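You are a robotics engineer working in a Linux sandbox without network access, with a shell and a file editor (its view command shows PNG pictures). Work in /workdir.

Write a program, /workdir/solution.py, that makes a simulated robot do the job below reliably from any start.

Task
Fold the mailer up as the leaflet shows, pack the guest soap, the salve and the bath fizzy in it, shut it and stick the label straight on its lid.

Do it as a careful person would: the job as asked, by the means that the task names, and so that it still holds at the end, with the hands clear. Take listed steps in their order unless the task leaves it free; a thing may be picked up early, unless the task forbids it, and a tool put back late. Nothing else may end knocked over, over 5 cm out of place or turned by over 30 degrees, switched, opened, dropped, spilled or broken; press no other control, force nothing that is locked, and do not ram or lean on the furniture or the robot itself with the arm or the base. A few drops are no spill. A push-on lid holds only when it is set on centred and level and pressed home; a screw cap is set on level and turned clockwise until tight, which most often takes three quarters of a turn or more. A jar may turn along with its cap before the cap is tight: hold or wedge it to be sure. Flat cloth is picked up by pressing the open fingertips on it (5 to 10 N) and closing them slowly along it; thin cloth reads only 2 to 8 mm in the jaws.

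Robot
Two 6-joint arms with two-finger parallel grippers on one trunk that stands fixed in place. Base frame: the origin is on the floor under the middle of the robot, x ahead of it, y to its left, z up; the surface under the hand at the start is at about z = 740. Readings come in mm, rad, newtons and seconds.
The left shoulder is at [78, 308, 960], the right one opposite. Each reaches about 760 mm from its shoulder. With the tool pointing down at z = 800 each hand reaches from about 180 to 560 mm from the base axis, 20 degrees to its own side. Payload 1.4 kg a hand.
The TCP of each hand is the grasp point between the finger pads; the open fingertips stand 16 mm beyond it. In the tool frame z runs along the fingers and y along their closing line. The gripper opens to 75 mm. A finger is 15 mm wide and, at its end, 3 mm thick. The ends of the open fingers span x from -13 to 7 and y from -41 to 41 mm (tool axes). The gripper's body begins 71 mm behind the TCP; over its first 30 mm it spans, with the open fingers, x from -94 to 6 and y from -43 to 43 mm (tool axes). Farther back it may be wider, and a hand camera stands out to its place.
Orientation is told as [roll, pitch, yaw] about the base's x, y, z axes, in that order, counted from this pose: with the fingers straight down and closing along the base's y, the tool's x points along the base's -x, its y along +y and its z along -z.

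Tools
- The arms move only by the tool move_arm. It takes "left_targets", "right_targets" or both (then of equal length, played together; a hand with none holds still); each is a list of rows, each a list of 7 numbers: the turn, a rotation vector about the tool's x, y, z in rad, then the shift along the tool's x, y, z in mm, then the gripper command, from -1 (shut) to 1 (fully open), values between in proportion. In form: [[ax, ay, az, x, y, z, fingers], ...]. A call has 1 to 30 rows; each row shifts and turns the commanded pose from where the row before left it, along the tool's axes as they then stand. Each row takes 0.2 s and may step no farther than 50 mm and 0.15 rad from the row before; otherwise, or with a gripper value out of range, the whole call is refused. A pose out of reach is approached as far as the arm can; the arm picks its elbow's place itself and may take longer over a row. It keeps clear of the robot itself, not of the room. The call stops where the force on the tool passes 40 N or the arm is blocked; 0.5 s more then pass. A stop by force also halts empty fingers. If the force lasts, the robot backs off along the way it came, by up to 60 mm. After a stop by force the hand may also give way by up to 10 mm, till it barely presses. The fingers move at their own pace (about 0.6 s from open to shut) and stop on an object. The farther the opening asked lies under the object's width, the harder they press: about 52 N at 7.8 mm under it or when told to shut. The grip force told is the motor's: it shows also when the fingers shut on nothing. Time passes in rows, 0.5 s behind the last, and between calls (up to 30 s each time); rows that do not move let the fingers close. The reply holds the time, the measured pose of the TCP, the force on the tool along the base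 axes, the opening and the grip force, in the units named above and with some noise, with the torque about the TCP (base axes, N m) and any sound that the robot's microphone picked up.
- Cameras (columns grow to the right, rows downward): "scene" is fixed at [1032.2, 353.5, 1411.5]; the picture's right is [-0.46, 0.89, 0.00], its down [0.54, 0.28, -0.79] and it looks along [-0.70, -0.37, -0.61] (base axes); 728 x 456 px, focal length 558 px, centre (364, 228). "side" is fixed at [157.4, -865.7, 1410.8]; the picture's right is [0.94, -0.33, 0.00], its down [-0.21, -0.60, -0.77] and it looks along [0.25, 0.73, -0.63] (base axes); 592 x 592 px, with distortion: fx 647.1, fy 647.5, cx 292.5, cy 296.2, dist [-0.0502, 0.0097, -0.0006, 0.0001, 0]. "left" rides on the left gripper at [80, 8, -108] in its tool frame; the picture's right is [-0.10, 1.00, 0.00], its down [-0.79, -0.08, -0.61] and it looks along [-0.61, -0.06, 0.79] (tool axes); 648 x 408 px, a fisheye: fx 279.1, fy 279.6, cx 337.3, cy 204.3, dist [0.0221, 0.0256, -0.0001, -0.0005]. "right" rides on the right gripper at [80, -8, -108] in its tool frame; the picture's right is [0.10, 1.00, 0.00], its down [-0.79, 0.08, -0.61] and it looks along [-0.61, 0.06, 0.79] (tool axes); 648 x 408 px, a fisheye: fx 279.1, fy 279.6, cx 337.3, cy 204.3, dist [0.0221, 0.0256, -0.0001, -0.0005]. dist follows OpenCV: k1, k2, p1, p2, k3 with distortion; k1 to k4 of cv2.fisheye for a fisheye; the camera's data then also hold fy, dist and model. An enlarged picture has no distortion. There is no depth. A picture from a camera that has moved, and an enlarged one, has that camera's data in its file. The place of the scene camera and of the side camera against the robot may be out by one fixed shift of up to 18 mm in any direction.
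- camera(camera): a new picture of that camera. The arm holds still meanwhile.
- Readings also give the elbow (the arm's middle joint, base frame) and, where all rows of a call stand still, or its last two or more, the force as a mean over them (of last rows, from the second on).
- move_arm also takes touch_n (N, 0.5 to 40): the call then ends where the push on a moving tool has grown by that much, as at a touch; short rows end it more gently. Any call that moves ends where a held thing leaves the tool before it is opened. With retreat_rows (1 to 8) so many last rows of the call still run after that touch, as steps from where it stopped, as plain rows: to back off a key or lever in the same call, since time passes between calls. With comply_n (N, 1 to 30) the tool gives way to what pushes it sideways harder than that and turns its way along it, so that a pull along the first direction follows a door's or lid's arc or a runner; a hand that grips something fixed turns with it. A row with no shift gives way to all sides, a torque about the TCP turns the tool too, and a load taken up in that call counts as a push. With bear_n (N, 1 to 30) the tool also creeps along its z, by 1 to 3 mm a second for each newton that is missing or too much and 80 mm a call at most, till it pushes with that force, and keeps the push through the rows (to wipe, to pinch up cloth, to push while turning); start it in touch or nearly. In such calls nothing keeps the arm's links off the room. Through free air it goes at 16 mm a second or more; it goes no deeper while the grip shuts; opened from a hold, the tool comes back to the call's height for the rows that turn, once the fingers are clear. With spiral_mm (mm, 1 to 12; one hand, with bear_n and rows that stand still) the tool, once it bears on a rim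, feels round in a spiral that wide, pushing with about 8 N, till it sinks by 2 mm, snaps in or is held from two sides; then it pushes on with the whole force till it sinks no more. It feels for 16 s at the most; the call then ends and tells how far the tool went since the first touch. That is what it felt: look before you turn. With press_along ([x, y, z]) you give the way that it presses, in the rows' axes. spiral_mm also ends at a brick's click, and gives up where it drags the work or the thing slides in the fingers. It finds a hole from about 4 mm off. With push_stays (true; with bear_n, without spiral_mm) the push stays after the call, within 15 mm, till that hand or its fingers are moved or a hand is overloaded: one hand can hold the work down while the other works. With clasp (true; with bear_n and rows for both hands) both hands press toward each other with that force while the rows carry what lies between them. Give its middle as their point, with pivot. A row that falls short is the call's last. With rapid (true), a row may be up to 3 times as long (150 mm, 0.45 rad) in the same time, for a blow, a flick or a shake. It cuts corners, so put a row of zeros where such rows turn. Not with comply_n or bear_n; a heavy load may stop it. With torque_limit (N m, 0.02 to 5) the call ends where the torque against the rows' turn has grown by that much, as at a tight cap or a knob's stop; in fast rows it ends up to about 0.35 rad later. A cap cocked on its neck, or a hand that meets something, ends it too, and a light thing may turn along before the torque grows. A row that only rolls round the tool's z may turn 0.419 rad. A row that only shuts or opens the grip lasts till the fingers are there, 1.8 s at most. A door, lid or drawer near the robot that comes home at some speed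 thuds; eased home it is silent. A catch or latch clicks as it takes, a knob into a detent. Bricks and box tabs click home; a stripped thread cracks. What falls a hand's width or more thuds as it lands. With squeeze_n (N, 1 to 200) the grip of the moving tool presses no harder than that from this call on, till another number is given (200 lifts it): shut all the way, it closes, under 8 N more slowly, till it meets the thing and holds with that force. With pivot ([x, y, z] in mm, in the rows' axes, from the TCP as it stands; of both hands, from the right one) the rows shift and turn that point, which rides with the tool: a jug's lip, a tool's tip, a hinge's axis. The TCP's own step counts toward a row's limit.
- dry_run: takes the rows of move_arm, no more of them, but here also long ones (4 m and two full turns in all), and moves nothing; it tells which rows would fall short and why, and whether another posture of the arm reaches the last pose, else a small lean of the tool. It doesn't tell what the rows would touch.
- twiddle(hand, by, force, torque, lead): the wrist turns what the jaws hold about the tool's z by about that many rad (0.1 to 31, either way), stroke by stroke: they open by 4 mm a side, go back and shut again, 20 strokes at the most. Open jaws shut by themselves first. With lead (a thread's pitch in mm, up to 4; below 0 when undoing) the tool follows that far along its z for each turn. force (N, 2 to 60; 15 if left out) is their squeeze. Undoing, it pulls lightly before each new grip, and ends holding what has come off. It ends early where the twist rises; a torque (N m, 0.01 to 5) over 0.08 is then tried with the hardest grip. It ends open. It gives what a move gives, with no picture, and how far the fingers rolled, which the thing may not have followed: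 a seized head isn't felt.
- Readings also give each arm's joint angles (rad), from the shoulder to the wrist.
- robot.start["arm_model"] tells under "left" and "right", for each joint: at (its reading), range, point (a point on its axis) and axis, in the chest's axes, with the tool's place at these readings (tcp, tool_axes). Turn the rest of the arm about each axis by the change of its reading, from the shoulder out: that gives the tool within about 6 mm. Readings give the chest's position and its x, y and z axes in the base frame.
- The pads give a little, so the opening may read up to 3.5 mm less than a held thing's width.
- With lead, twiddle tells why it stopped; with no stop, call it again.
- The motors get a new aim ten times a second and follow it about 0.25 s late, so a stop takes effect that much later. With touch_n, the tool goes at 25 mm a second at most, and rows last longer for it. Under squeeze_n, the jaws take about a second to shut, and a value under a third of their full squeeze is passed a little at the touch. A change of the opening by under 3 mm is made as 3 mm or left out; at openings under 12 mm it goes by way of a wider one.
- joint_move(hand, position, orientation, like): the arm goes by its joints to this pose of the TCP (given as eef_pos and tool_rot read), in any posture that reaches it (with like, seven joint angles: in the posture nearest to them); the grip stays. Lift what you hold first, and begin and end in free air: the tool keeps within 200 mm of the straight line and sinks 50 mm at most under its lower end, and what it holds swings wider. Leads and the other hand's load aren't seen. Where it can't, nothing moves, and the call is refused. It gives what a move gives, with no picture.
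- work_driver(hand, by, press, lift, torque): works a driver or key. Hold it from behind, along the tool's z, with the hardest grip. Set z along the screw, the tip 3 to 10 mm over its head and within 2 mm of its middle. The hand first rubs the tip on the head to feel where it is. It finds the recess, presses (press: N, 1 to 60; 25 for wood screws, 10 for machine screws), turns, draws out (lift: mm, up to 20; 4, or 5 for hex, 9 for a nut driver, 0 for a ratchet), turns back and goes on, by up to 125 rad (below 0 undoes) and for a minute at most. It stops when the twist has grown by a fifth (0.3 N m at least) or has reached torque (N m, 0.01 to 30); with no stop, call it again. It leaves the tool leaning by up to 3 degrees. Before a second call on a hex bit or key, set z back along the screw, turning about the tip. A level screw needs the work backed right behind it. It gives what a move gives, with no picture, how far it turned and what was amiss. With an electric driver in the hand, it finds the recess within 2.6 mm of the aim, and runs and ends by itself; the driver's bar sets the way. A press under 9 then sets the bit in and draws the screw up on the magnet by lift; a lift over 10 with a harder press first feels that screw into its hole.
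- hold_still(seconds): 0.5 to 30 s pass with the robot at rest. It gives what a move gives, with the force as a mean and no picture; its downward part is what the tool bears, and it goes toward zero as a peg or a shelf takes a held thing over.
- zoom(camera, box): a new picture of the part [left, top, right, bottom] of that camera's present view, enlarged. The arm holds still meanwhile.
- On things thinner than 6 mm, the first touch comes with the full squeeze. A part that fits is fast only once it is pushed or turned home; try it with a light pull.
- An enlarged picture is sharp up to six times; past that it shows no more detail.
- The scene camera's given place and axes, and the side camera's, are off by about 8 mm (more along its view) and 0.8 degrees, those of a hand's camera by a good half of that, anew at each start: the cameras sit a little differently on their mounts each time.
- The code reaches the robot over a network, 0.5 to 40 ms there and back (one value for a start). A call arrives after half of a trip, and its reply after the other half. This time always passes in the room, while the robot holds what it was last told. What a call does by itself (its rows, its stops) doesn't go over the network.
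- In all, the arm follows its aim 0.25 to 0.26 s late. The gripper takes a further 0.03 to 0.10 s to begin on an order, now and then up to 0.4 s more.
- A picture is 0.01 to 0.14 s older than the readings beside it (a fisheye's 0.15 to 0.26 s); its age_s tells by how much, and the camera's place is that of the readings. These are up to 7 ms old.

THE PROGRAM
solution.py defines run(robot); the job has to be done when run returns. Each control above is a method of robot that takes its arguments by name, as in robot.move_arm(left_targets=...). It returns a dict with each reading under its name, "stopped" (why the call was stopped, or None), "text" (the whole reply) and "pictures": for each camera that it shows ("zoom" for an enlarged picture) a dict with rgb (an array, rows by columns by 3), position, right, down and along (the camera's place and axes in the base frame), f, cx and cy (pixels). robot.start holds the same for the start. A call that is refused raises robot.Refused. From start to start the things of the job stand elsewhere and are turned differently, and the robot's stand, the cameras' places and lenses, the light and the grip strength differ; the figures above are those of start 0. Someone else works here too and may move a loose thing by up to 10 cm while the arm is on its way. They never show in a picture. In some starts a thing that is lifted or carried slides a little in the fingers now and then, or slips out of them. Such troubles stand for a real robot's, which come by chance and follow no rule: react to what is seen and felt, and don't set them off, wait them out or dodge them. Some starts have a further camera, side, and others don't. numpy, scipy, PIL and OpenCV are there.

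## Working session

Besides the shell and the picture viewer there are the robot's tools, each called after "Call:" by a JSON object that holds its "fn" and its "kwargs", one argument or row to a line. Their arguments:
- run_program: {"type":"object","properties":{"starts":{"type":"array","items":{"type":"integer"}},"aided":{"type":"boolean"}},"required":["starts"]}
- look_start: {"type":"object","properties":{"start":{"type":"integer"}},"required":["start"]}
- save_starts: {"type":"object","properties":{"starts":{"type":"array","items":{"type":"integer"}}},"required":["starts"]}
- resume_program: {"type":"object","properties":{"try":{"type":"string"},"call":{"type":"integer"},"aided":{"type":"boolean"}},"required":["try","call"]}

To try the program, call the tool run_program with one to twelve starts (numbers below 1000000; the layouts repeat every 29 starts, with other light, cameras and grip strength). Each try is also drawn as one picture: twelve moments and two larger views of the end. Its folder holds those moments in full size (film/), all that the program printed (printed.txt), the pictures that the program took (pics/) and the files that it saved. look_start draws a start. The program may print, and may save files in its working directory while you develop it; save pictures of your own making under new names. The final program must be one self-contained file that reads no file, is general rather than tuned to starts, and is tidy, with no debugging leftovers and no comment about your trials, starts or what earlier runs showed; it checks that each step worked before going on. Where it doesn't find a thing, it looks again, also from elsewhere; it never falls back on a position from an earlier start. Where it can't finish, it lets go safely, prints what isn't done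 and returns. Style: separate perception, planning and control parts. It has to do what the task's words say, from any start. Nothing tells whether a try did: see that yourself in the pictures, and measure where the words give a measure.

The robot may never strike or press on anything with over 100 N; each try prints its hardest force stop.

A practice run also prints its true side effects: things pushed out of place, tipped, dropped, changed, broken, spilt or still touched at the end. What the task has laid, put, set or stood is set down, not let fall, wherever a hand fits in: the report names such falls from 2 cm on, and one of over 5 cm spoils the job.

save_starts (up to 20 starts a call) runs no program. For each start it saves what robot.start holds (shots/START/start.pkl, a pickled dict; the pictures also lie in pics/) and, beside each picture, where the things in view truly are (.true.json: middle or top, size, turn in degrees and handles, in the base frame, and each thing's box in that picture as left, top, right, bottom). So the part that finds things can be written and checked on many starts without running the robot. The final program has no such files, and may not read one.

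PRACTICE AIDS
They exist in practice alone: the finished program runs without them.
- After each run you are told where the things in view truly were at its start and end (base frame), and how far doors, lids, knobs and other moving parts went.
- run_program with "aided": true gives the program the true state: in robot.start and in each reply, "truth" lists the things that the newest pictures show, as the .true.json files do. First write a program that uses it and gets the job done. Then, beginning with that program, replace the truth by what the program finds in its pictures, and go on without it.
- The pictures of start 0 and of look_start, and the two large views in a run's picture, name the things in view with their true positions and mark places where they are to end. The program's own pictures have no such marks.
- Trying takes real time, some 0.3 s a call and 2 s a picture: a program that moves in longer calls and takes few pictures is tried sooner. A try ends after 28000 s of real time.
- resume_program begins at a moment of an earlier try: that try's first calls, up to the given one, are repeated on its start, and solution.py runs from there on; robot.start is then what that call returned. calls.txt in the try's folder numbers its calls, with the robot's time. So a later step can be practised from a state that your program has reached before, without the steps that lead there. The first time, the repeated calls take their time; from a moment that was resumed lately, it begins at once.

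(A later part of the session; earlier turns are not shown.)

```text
truly, at the start (base frame, mm): mailer middle [267.0, -109.0, 741.0], turned -61.0 degrees; guest soap middle [313.0, 368.0, 757.0], turned 83.0 degrees; mailer inside top [270.0, -107.0, 743.0], turned -61.0 degrees; salve middle [376.0, 323.0, 756.0], turned 75.0 degrees; bath fizzy middle [434.0, 380.0, 756.0], turned -100.0 degrees; label middle [429.0, -409.0, 815.0], turned -63.0 degrees; gift order tray middle [367.0, 358.0, 747.0], turned 80.0 degrees; mailer left lid wing middle [364.0, 68.0, 741.0], turned to 0.0 degrees (shut 90.0, open 0.0); label feeder middle [463.0, -391.0, 777.0], turned -63.0 degrees; mailer left back ear middle [283.0, 36.0, 741.0], turned to 0.0 degrees (shut 90.0, open 0.0); mailer right inner wall middle [359.0, -277.0, 741.0], turned to 0.0 degrees (shut 90.0, open 0.0); mailer right front ear middle [251.0, -255.0, 741.0], turned to -0.0 degrees (shut 90.0, open 0.0); mailer right wall top middle [344.0, -249.0, 741.0], turned to 0.0 degrees (shut 90.0, open 0.0); mailer left inner wall middle [175.0, 59.0, 741.0], turned to 0.0 degrees (shut 90.0, open 0.0); mailer left wall top middle [190.0, 31.0, 741.0], turned to 0.0 degrees (shut 90.0, open 0.0); mailer right outer wall middle [328.0, -221.0, 741.0], turned to -0.0 degrees (shut 90.0, open 0.0)
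truly, at the end (base frame, mm): mailer middle [393.0, -7.0, 741.0], turned -80.0 degrees; label middle [399.0, -27.0, 799.0], turned -80.0 degrees; gift order tray middle [367.0, 358.0, 747.0], turned 80.0 degrees; label feeder middle [463.0, -391.0, 777.0], turned -63.0 degrees; mailer left wall top middle [377.0, 87.0, 800.0], turned to 81.0 degrees (shut 90.0, open 0.0); mailer right wall top middle [409.0, -101.0, 800.0], turned to 81.2 degrees (shut 90.0, open 0.0); mailer left front ear middle [346.0, 81.0, 770.0], turned to 89.5 degrees (shut 90.0, open 0.0); mailer left outer wall middle [377.0, 90.0, 771.0], turned to 89.6 degrees (shut 90.0, open 0.0); mailer right outer wall middle [410.0, -104.0, 771.0], turned to 89.6 degrees (shut 90.0, open 0.0); mailer left inner wall middle [378.0, 83.0, 772.0], turned to 98.2 degrees (shut 90.0, open 0.0); mailer left lid wing middle [379.0, 79.0, 776.0], turned to 89.0 degrees (shut 90.0, open 0.0); mailer right inner wall middle [409.0, -97.0, 772.0], turned to 98.0 degrees (shut 90.0, open 0.0); mailer right lid wing middle [408.0, -93.0, 776.0], turned to 90.5 degrees (shut 90.0, open 0.0); mailer front wall middle [337.0, -17.0, 770.0], turned to 89.2 degrees (shut 90.0, open 0.0); mailer tuck flap middle [340.0, -16.0, 769.0], turned to 88.5 degrees (shut 90.0, open 0.0); mailer lid middle [394.0, -7.0, 797.0], turned to 91.1 degrees (shut 90.0, open 0.0)
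truly, parts that move: mailer left lid wing turns from 90 (shut) to 0 (open) degrees: 0 at the start, 0 to 168.4 on the way, 89 at the end; mailer left back ear turns from 90 (shut) to 0 (open) degrees: 0 at the start, 0 to 134.2 on the way, 89.5 at the end; mailer right inner wall turns from 90 (shut) to 0 (open) degrees: 0 at the start, -1.2 to 110.1 on the way, 98 at the end; mailer right front ear turns from 90 (shut) to 0 (open) degrees: -0 at the start, -0 to 159.4 on the way, 89.5 at the end; mailer right wall top turns from 90 (shut) to 0 (open) degrees: 0 at the start, -1.7 to 97.5 on the way, 81.2 at the end; mailer left inner wall turns from 90 (shut) to 0 (open) degrees: 0 at the start, -0.9 to 110.5 on the way, 98.2 at the end; mailer left wall top turns from 90 (shut) to 0 (open) degrees: 0 at the start, -1.4 to 98.8 on the way, 81 at the end; mailer right outer wall turns from 90 (shut) to 0 (open) degrees: -0 at the start, -5.2 to 90.3 on the way, 89.6 at the end

start 272: the program ran to its end; ended at 941 s after 636 calls; force stops 0; side effects: none; picture: runs/121_start272/film.png
truly, at the start (base frame, mm): mailer middle [260.0, -120.0, 741.0], turned -80.0 degrees; guest soap middle [545.0, 230.0, 757.0], turned -123.0 degrees; mailer inside top [264.0, -120.0, 743.0], turned -80.0 degrees; salve middle [508.0, 298.0, 756.0], turned -131.0 degrees; bath fizzy middle [431.0, 272.0, 756.0], turned 54.0 degrees; label middle [358.0, -508.0, 815.0], turned -59.0 degrees; body lotion bottle middle [267.0, 614.0, 842.0], turned 1.0 degrees; body lotion bottle middle [384.0, 611.0, 842.0], turned -2.0 degrees; body lotion bottle middle [149.0, 616.0, 842.0], turned 0.0 degrees; mailer back wall middle [345.0, -106.0, 741.0], turned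 to -0.0 degrees (shut 90.0, open 0.0); body lotion bottle middle [210.0, 656.0, 842.0], turned 7.0 degrees; body lotion bottle middle [327.0, 656.0, 842.0], turned 4.0 degrees; body wash bottle middle [268.0, 618.0, 1155.0], turned -3.0 degrees; mailer right outer wall middle [281.0, -246.0, 741.0], turned to -0.0 degrees (shut 90.0, open 0.0); mailer right back ear middle [363.0, -224.0, 741.0], turned to 0.0 degrees (shut 90.0, open 0.0); mailer front wall middle [176.0, -135.0, 741.0], turned to 0.0 degrees (shut 90.0, open 0.0)
truly, at the end (base frame, mm): mailer middle [417.0, 9.0, 741.0], turned -77.0 degrees; label middle [418.0, -11.0, 799.0], turned -78.0 degrees; label feeder middle [391.0, -489.0, 777.0], turned -59.0 degrees; mailer left wall top middle [396.0, 102.0, 800.0], turned to 80.5 degrees (shut 90.0, open 0.0); mailer left outer wall middle [395.0, 105.0, 771.0], turned to 89.6 degrees (shut 90.0, open 0.0); mailer left inner wall middle [397.0, 98.0, 772.0], turned to 98.7 degrees (shut 90.0, open 0.0); mailer left lid wing middle [398.0, 94.0, 776.0], turned to 89.3 degrees (shut 90.0, open 0.0); gift order tray middle [501.0, 263.0, 747.0], turned -126.0 degrees; mailer right wall top middle [437.0, -84.0, 800.0], turned to 82.4 degrees (shut 90.0, open 0.0); mailer right front ear middle [406.0, -91.0, 770.0], turned to 89.5 degrees (shut 90.0, open 0.0); mailer right outer wall middle [438.0, -87.0, 771.0], turned to 89.6 degrees (shut 90.0, open 0.0); mailer right inner wall middle [436.0, -80.0, 772.0], turned to 96.9 degrees (shut 90.0, open 0.0); mailer right lid wing middle [436.0, -75.0, 776.0], turned to 91.2 degrees (shut 90.0, open 0.0); body lotion bottle middle [267.0, 614.0, 842.0], turned 1.0 degrees; body wash bottle middle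 [268.0, 618.0, 1155.0], turned -3.0 degrees; body lotion bottle middle [384.0, 611.0, 842.0], turned -2.0 degrees
truly, parts that move: mailer back wall turns from 90 (shut) to 0 (open) degrees: -0 at the start, -0 to 91.3 on the way, 91.3 at the end; mailer right outer wall turns from 90 (shut) to 0 (open) degrees: -0 at the start, -7 to 90.4 on the way, 89.6 at the end; mailer right back ear turns from 90 (shut) to 0 (open) degrees: 0 at the start, 0 to 134.8 on the way, 89.5 at the end; mailer front wall turns from 90 (shut) to 0 (open) degrees: 0 at the start, 0 to 90 on the way, 89.1 at the end; mailer right inner wall turns from 90 (shut) to 0 (open) degrees: 0 at the start, -1.4 to 109.3 on the way, 96.9 at the end; mailer right wall top turns from 90 (shut) to 0 (open) degrees: 0 at the start, -2.2 to 99 on the way, 82.4 at the end; mailer right front ear turns from 90 (shut) to 0 (open) degrees: -0 at the start, -0 to 155 on the way, 89.5 at the end; mailer right lid wing turns from 90 (shut) to 0 (open) degrees: 0 at the start, -13.6 to 166.7 on the way, 91.2 at the end

start 287: the program ran to its end; ended at 916 s after 618 calls; force stops 0; side effects: none; picture: runs/121_start287/film.png
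truly, at the start (base frame, mm): mailer middle [247.0, -178.0, 741.0], turned -87.0 degrees; guest soap middle [479.0, 245.0, 757.0], turned -64.0 degrees; mailer inside top [251.0, -178.0, 743.0], turned -87.0 degrees; salve middle [402.0, 248.0, 756.0], turned -72.0 degrees; bath fizzy middle [384.0, 169.0, 756.0], turned 113.0 degrees; label middle [373.0, -533.0, 815.0], turned -105.0 degrees; mailer left inner wall middle [237.0, 13.0, 741.0], turned to 0.0 degrees (shut 90.0, open 0.0); mailer lid middle [416.0, -170.0, 741.0], turned to -0.0 degrees (shut 90.0, open 0.0); mailer back wall middle [332.0, -174.0, 741.0], turned to -0.0 degrees (shut 90.0, open 0.0); mailer left wall top middle [239.0, -19.0, 741.0], turned to 0.0 degrees (shut 90.0, open 0.0); mailer left outer wall middle [240.0, -51.0, 741.0], turned to -0.0 degrees (shut 90.0, open 0.0); mailer right lid wing middle [422.0, -278.0, 741.0], turned to 0.0 degrees (shut 90.0, open 0.0); mailer left back ear middle [325.0, -54.0, 741.0], turned to 0.0 degrees (shut 90.0, open 0.0); mailer right back ear middle [336.0, -294.0, 741.0], turned to 0.0 degrees (shut 90.0, open 0.0); mailer tuck flap middle [496.0, -166.0, 741.0], turned to -0.0 degrees (shut 90.0, open 0.0); mailer left lid wing middle [411.0, -62.0, 741.0], turned to 0.0 degrees (shut 90.0, open 0.0)
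truly, at the end (base frame, mm): mailer middle [377.0, -16.0, 741.0], turned -93.0 degrees; label middle [374.0, -38.0, 799.0], turned -93.0 degrees; mailer right wall top middle [372.0, -111.0, 800.0], turned to 81.2 degrees (shut 90.0, open 0.0); gift order tray middle [429.0, 223.0, 747.0], turned -67.0 degrees; mailer right outer wall middle [372.0, -114.0, 771.0], turned to 89.6 degrees (shut 90.0, open 0.0); mailer right inner wall middle [372.0, -107.0, 772.0], turned to 98.0 degrees (shut 90.0, open 0.0); mailer right lid wing middle [373.0, -102.0, 776.0], turned to 90.8 degrees (shut 90.0, open 0.0); body lotion bottle middle [267.0, 564.0, 842.0], turned 1.0 degrees; mailer left wall top middle [382.0, 79.0, 800.0], turned to 81.0 degrees (shut 90.0, open 0.0); body wash bottle middle [268.0, 568.0, 1155.0], turned -3.0 degrees; body lotion bottle middle [384.0, 561.0, 842.0], turned -2.0 degrees; mailer left front ear middle [350.0, 81.0, 770.0], turned to 89.5 degrees (shut 90.0, open 0.0); mailer left outer wall middle [382.0, 82.0, 771.0], turned to 89.6 degrees (shut 90.0, open 0.0); body wash bottle middle [385.0, 572.0, 1155.0], turned 0.0 degrees; mailer left inner wall middle [382.0, 75.0, 772.0], turned to 98.2 degrees (shut 90.0, open 0.0); mailer left lid wing middle [382.0, 71.0, 776.0], turned to 89.0 degrees (shut 90.0, open 0.0)
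truly, parts that move: mailer left inner wall turns from 90 (shut) to 0 (open) degrees: 0 at the start, -0.5 to 101.8 on the way, 98.2 at the end; mailer lid turns from 90 (shut) to 0 (open) degrees: -0 at the start, -1.1 to 91.2 on the way, 91.1 at the end; mailer back wall turns from 90 (shut) to 0 (open) degrees: -0 at the start, -0 to 91.3 on the way, 91.3 at the end; mailer left wall top turns from 90 (shut) to 0 (open) degrees: 0 at the start, -0.9 to 99.3 on the way, 81 at the end; mailer left outer wall turns from 90 (shut) to 0 (open) degrees: -0 at the start, -3.6 to 90.4 on the way, 89.6 at the end; mailer right lid wing turns from 90 (shut) to 0 (open) degrees: 0 at the start, -13.3 to 164.9 on the way, 90.8 at the end; mailer left back ear turns from 90 (shut) to 0 (open) degrees: 0 at the start, -0.6 to 127.5 on the way, 89.5 at the end; mailer right back ear turns from 90 (shut) to 0 (open) degrees: 0 at the start, 0 to 137.9 on the way, 89.5 at the end
```

```bash
cd /workdir && cp tmp/solution_117.py solution.py; ./sum.sh 121 | cut -c1-300; grep -H "tuck_stands_up True\|INJECTED" runs/121_start*/log.txt | cut -c6-100
```

```text
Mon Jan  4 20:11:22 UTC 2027
213 MISHAP raise_walls an arm's way is blocked
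213 MISHAP fold_right_ears the back wall doesn't stand up straight
213 MISHAP stick_label the label's feeder doesn't stay in its place
213 MISHAP stick_label the label's feeder doesn't stay in its place
213 MISHAP stick_label the label's feeder doesn't stay in its place
213 FAILED stick the label on the label's feeder doesn't stay in its place
213 !![219] left hand out of reach (row 15: the arm would meet the other arm; short by 10.0 mm and 0.105 rad)
213 !![221] left hand out of reach (row 1: the arm would meet the other arm; short by 10.0 mm and 0.105 rad)
213 !![223] left hand out of reach (row 1: the arm would meet the other arm; short by 11.0 mm and 0.122 rad)
213 !![225] left hand out of reach (row 1: the arm would meet the other arm; short by 10.0 mm and 0.105 rad)
264 MISHAP stick_label the mailer doesn't look as it should
264 FAILED stick the label on the mailer doesn't look as it should
278 MISHAP place_blank the flat mailer can't be brought within reach
278 MISHAP shut_lid the finger has slipped off the tuck
278 MISHAP shut_lid the finger has slipped off the tuck
278 !![168] right hand out of reach (row 22: the arm would meet the robot's body; short by 3.0 mm and 0.017 rad)
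286 MISHAP shut_lid the finger has slipped off the tuck
286 MISHAP shut_lid the finger has slipped off the tuck
286 !![173] left hand out of reach (row 7: the arm would meet the robot's body; short by 4.0 mm and 0.017 rad)
315 MISHAP raise_walls an arm was held up (out of reach)
315 MISHAP raise_walls an arm was held up (out of reach)
315 MISHAP raise_walls an arm was held up (out of reach)
315 FAILED raise its front and back walls an arm was held up (out of reach)
315 !![168] left hand out of reach (row 5: the arm would meet the robot's body; short by 11.0 mm and 0.0 rad)
315 !![170] left hand out of reach (row 1: the arm would meet the robot's body; short by 19.0 mm and 0.017 rad)
315 !![203] left hand out of reach (row 5: the arm would meet the robot's body; short by 8.0 mm and 0.0 rad)
315 !![205] left hand out of reach (row 1: the arm would meet the robot's body; short by 17.0 mm and 0.017 rad)
260 [23.   0.8 -0. ]  262 [24. -2.  0.]  267 [19.8 -3.1  0. ]  268 [19.8  4.7 -0. ]  269 [20.7  2.4 -0. ]  272 [19.7 -3.5 -1. ]  278 [19.2  0.3 -0. ]  286 [24.3  3.3 -0. ]  287 [22.1 -1.8  0. ]  
121_start278/log.txt:INJECTED tuck
121_start278/log.txt:    tuck_stands_up True 0.1s
121_start278/log.txt:    tuck_stands_up True 0.1s
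121_start286/log.txt:INJECTED tuck
121_start286/log.txt:    tuck_stands_up True 0.1s
121_start286/log.txt:    tuck_stands_up True 0.1s
```

```bash
cd /workdir; ./lg.sh 121 264 fold_left_side pack | cut -c1-150; ./lg.sh 121 264 shut_lid | cut -c1-150 | head -40;  ./lg.sh 121 262 fold_left_side pack | cut -c1-150 | tail -14; ./lg.sh 121 262 press_lid_home stick_label | cut -c1-150
```

```text
===== fold_left_side call 295
#301   observe hold_side right 370,-53,-91 moved 0,0,1   
#302 hold_side R(94,-21,23) F(0,-1,1) g8.5 
#304 let_go L(-94,4,87) F(0,0,-2) g44.7 | lfe=85 lbe=76 
#310   observe check_walls left 371,-54,-91 moved 1,1,0 front=88(88) back=86(88)  
#311 raise_side R(98,-23,23) F(1,-2,2) g8.5 | off 2,-1,0 z15 tilt8
#312 raise_side L(-188,0,22) F(-1,-2,1) g39.8 | lo=-4 | off 2,-1,0 z14 tilt8
#313 raise_side L(-182,-9,49) F(-1,1,-1) g1.9 R(93,-24,23) F(2,-2,2) g8.5 | li=22 lt=18 lo=14 | off -1,-3,1
#315 raise_side L(-88,-8,105) F(-8,-2,-2) g1.9 | li=4 ro=90 lt=4 lo=90 lfe=90 | off 1,-4,1 z2 tilt1
    held_off -1.4
#317 held L(-87,-8,105) F(-6,-2,-2) g1.9 R(94,-24,23) F(2,-4,2) g8.5 | off 1,-4,1 z2 tilt1
#318 raise_side L(-151,-22,120) F(2,2,0) g19.9 | li=8 lt=6 | off 0,-4,1
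#324   observe check_walls left 368,-54,-90 moved 1,-2,0 front=88(88) back=85(86)  
#325 roll_side L(-79,-18,36) F(-6,-3,5) g31.9 | lt=99 li=35 lbe=90 | off 3,0,-1
#326 roll_side L(-83,-18,26) F(-3,-3,3) g28.3 | li=52 | off 3,0,-1
#327 roll_side L(-86,-17,26) F(3,2,2) g21.1 | li=64 lt=96 | off 3,0,-1
#328 roll_side L(-87,-18,27) F(-1,0,2) g16.6 | li=84 lt=83 | off 3,0,-1
#329 roll_side L(-88,-18,27) F(-2,0,1) g13.7 | li=96 lt=75 | off 4,0,-1
#330 roll_side L(-89,-18,27) F(-2,0,2) g13.3 | off 4,0,-1
#332 seat_side L(-92,-19,26) F(-5,-2,5) g9.2 | li=110 lt=69 | off 2,0,0
#333 seat_side L(-93,-19,25) F(-3,-3,15) g8.7 | lt=72 | off 2,0,-1
#334 seat_side L(-94,-20,23) F(-2,-3,25) g8.7 | li=108 | off 2,0,-1
#335 seat_side L(-97,-24,19) F(-1,-2,26) g8.7 | off 2,0,-1
#336 seat_side L(-99,-25,17) F(1,0,34) g8.8 | li=105 lt=75 | off 2,0,-1
#337 let_go L(-97,-25,96) F(0,0,-3) g44.9 | lt=78 li=101 | off 1,0,-1
#343   observe stays_up None 369,-56,-90 moved 1,1,0 lo=90(90)  
#350 latch_side L(-93,-17,70) F(0,0,3) g0.0 
   !![351] heard: click, click
#351 latch_side L(-97,-27,55) F(1,0,27) g0.0 | lt=90 li=90 
#352 held L(-97,-27,55) F(0,1,28) g0.0 R(92,-23,22) F(1,0,1) g8.5 
#353 latch_side L(-92,-18,102) F(0,0,-2) g0.0 
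#354 let_go L(-91,-17,181) F(2,1,-2) g45.0 
#355 let_go R(93,-23,100) F(0,0,-3) g29.5 | ri=98 
===== pack call 357
===== shut_lid call 531
#538   observe roll_tuck_in right 387,-10,-88 moved 3,1,0   
#539 roll_tuck_in R(37,51,136) F(4,-7,3) g32.5 | lf=90 tuck=145 | off 0,1,2
    tuck_stands_up False
    held_off 1.7
#543 release_flap L(-86,-22,115) F(3,3,-4) g19.9 | tuck=142 | off 0,1,2
#545 swing_lid_down R(38,-1,106) F(0,0,4) g35.4 | tuck=144 lid=39 back=91 | off 0,1,2
#550   observe swing_lid_down None 387,-10,-87 moved 0,0,1 lid=39(39) pitch=-2(0)  
#551 swing_lid_down R(33,-48,55) F(-2,2,14) g62.7 | lid=91 tuck=89 | off -1,-4,-2
#552 held L(-324,-79,222) F(0,0,0) g0.0 R(33,-49,55) F(1,0,15) g62.7 | off -1,-4,-2
#553 swing_lid_down R(32,-54,169) F(0,0,-3) g62.7 | off -1,-4,-2
===== press_lid_home call 554
#564   observe observe_lid None 384,-9,-89 moved -1,-3,-3 lid=81(91)  
#565 press_lid_home R(35,-42,55) F(3,-1,16) g0.0 | off -1,-1,1
#566 held L(-320,-91,222) F(1,0,0) g0.0 R(35,-42,55) F(1,-2,18) g0.0 | off -1,-1,1
#567 press_lid_home R(31,-37,168) F(0,1,-3) g0.0 | off -1,-1,1
#577   observe observe_lid None 384,-10,-89 moved 0,0,0 lid=81(91)  
===== stick_label call 579
    find_label {'label': '502,-442,-72'}
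    find_label {'label': '502,-441,-72'}
    plan_label ((15.012401937910473), (30, -20, 0), (36, -20, 0))
    plan_label ((15.012401937910473), (30, -20, 0), (36, -20, 0))
    plan_label ((20.6615400816931), (24, 10, 180), (30, 10, 180))
#595 face_label_hand R(86,-82,88) F(0,1,-3) g0.0 | tuck=98 lid=80 | off -2,10,4
MISHAP stick_label the mailer doesn't look as it should
#616 at L(-325,-75,222) F(0,0,0) g0.0 R(294,-132,219) F(0,-4,-2) g0.0 
#621 let_go L(-324,-50,299) F(1,-2,-1) g0.0 
#622 let_go R(298,-101,294) F(0,-4,-4) g0.0 
#645 let_go L(-324,-48,299) F(0,-3,-2) g0.0 
#646 let_go R(298,-103,294) F(-2,-6,-3) g0.0 
#669 let_go L(-323,-46,300) F(0,0,0) g0.0 
#670 let_go R(298,-102,292) F(-2,-1,-3) g0.0 
FAILED stick the label on the mailer doesn't look as it should
#338 roll_side L(-85,-16,25) F(-2,-1,2) g19.2 | li=76 lt=87 | off 2,1,-1
#340 roll_side L(-88,-16,25) F(4,4,0) g17.4 | li=82 lo=89 lt=84 | off 2,0,-1
   !![341] stopped in row 1 (left hand): the held thing left the tool; 
#341 roll_side L(-92,-18,25) F(-2,-2,-1) g11.4 | li=106 lt=70 | off 1,-1,-1
   !![342] stopped (left hand): the held thing left the tool; 
#343 roll_side L(-93,-19,24) F(5,4,0) g9.0 | li=108 lt=72 
#346 seat_side L(-93,-20,24) F(-4,-3,4) g8.7 
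#347 seat_side L(-94,-21,23) F(2,2,13) g8.7 | li=106 lt=74 
#348 seat_side L(-95,-22,21) F(0,0,23) g8.7 | off 1,-1,-1
   !![349] heard: click, click
#349 seat_side L(-97,-24,18) F(0,1,26) g9.0 | li=100 lt=80 | off 1,-1,-1
#350 let_go L(-97,-24,95) F(0,0,-3) g44.4 | li=98 
#351 let_go R(95,-26,103) F(2,0,-3) g29.7 | ri=98 
===== pack call 353
===== press_lid_home call 548
#558   observe observe_lid None 378,-3,-90 moved 0,-5,-2 lid=88(91)  
#559 press_lid_home R(34,-43,55) F(-1,3,18) g0.0 | off -2,0,-1
#560 held L(-311,-89,219) F(0,1,-2) g0.0 R(34,-43,55) F(-2,1,18) g0.0 | off -2,0,-1
#561 press_lid_home R(30,-40,168) F(0,0,-2) g0.0 | off -2,0,-1
#571   observe observe_lid None 378,-2,-90 moved 0,0,0 lid=88(91)  
===== stick_label call 573
```

```bash
cd /workdir && ./lg.sh 121 213 press_lid_home | cut -c1-150 | head -32; cat > tmp/d11.py <<'E'
from vw import *
ims=[]
for d,lo in(('runs/121_start264',560),):
    O=observations(d)
    for n,xs in O.items():
        if n>=lo:
            V=decode(xs); B,A=true_state(V); v0=V['scene']
            fit=MailerFit(V,v0.box,v0.angles,()); fit.cover(False); fit.sharpen()
            print(n,len(xs),xs[0]['tag'],{k:round(v) for k,v in A.items() if k in('lid','tuck','front')},{k:round(v) for k,v in v0.angles.items() if k in('lid','tuck','front','back','left flap','right flap')},fit.silhouette.share(fit.body(fit.x)),[round(Silhouette([v],("teal","wood")).share(fit.body(fit.x)),2) for v in V.values()])
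            if len(ims)<6: ims+=[wire(v,*fit.state(fit.x)) for v in V.values()]
montage(ims,len(V),400)
E
./py tmp/d11.py
```

```text
===== press_lid_home call 871
#881   observe observe_lid None 369,-2,-95 moved 1,-5,-2 lid=71(71)  
#882 press_lid_home R(39,-45,52) F(2,-2,3) g0.0 | tuck=93 lid=86 | off 0,0,-1
#883 held L(-306,-108,220) F(1,-1,-2) g0.0 R(39,-45,52) F(0,-1,2) g0.0 | off 0,0,-1
#884 press_lid_home R(30,-40,172) F(6,-4,-3) g0.0 | off 0,0,-1
#894   observe observe_lid None 369,-2,-95 moved 0,0,0 lid=83(86)  
===== stick_label call 896
    find_label {'label': '362,-353,-110'}
    find_label {'label': '364,-347,-108'}
    plan_label (22.0, (30, -20, 0), (42, -20, 0))
    plan_label (22.0, (48, -10, 0), (30, -10, 0))
    plan_label (22.0, (30, -20, 0), (42, -20, 0))
    sight_thing 14.1,-4.1,-11.0
    find_label {}
    find_label {'label': '368,-353,-110'}
    plan_label (22.0, (30, -20, 0), (42, -20, 0))
    plan_label ((20.913953294959253), (42, -10, 0), (30, -10, 0))
    plan_label (22.0, (30, -20, 0), (42, -20, 0))
    sight_thing 10.3,-5.2,-11.9
    find_label {'label': '336,-351,-100'}
    find_label {'label': '365,-348,-110'}
    plan_label (22.0, (30, -20, 0), (42, -20, 0))
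    plan_label ((21.588057992433775), (42, -10, 0), (30, -10, 0))
    plan_label (22.0, (30, -20, 0), (42, -20, 0))
    sight_thing 12.7,-4.7,-11.3
MISHAP stick_label the label's feeder doesn't stay in its place
#935 at L(-306,-108,220) F(1,-1,-2) g0.0 R(324,-31,82) F(-1,-1,2) g31.3 | off 0,0,-1
#940 let_go L(-309,-79,294) F(0,-5,-3) g0.0 | off 0,0,-1
#941 let_go R(297,-65,137) F(1,1,-3) g55.4 | off 0,0,-1
----- stick_label again
    find_label {'label': '362,-352,-111'}
    find_label {'label': '363,-349,-110'}
572 4 observe_lid {'lid': 91, 'front': 89, 'tuck': 88} {'front': 88, 'back': 87, 'lid': 90, 'tuck': 115, 'left flap': 91, 'right flap': 91} 0.9870264768623733 [np.float64(0.87), np.float64(0.99), np.float64(0.98), np.float64(0.99)]
589 4 face_label_hand {'front': 89, 'tuck': 88, 'lid': 91} {'front': 88, 'back': 87, 'lid': 81, 'tuck': 115, 'left flap': 91, 'right flap': 91} 0.9921872876980353 [np.float64(0.89), np.float64(0.99), np.float64(0.97), np.float64(1.0)]
596 16 face_label_hand {'tuck': 98, 'lid': 80, 'front': 90} {'front': 88, 'back': 87, 'lid': 81, 'tuck': 115, 'left flap': 91, 'right flap': 91} 0.8421699358303373 [np.float64(0.97), np.float64(0.98), np.float64(0.98), np.float64(0.48)]
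624 16  {'tuck': 98, 'lid': 80, 'front': 90} {'front': 88, 'back': 87, 'lid': 81, 'tuck': 115, 'left flap': 91, 'right flap': 91} 0.8409283980582525 [np.float64(0.97), np.float64(0.98), np.float64(0.99), np.float64(0.47)]
648 16  {'tuck': 98, 'lid': 80, 'front': 90} {'front': 88, 'back': 87, 'lid': 81, 'tuck': 115, 'left flap': 91, 'right flap': 91} 0.8321475705769027 [np.float64(0.93), np.float64(0.98), np.float64(0.98), np.float64(0.48)]
```

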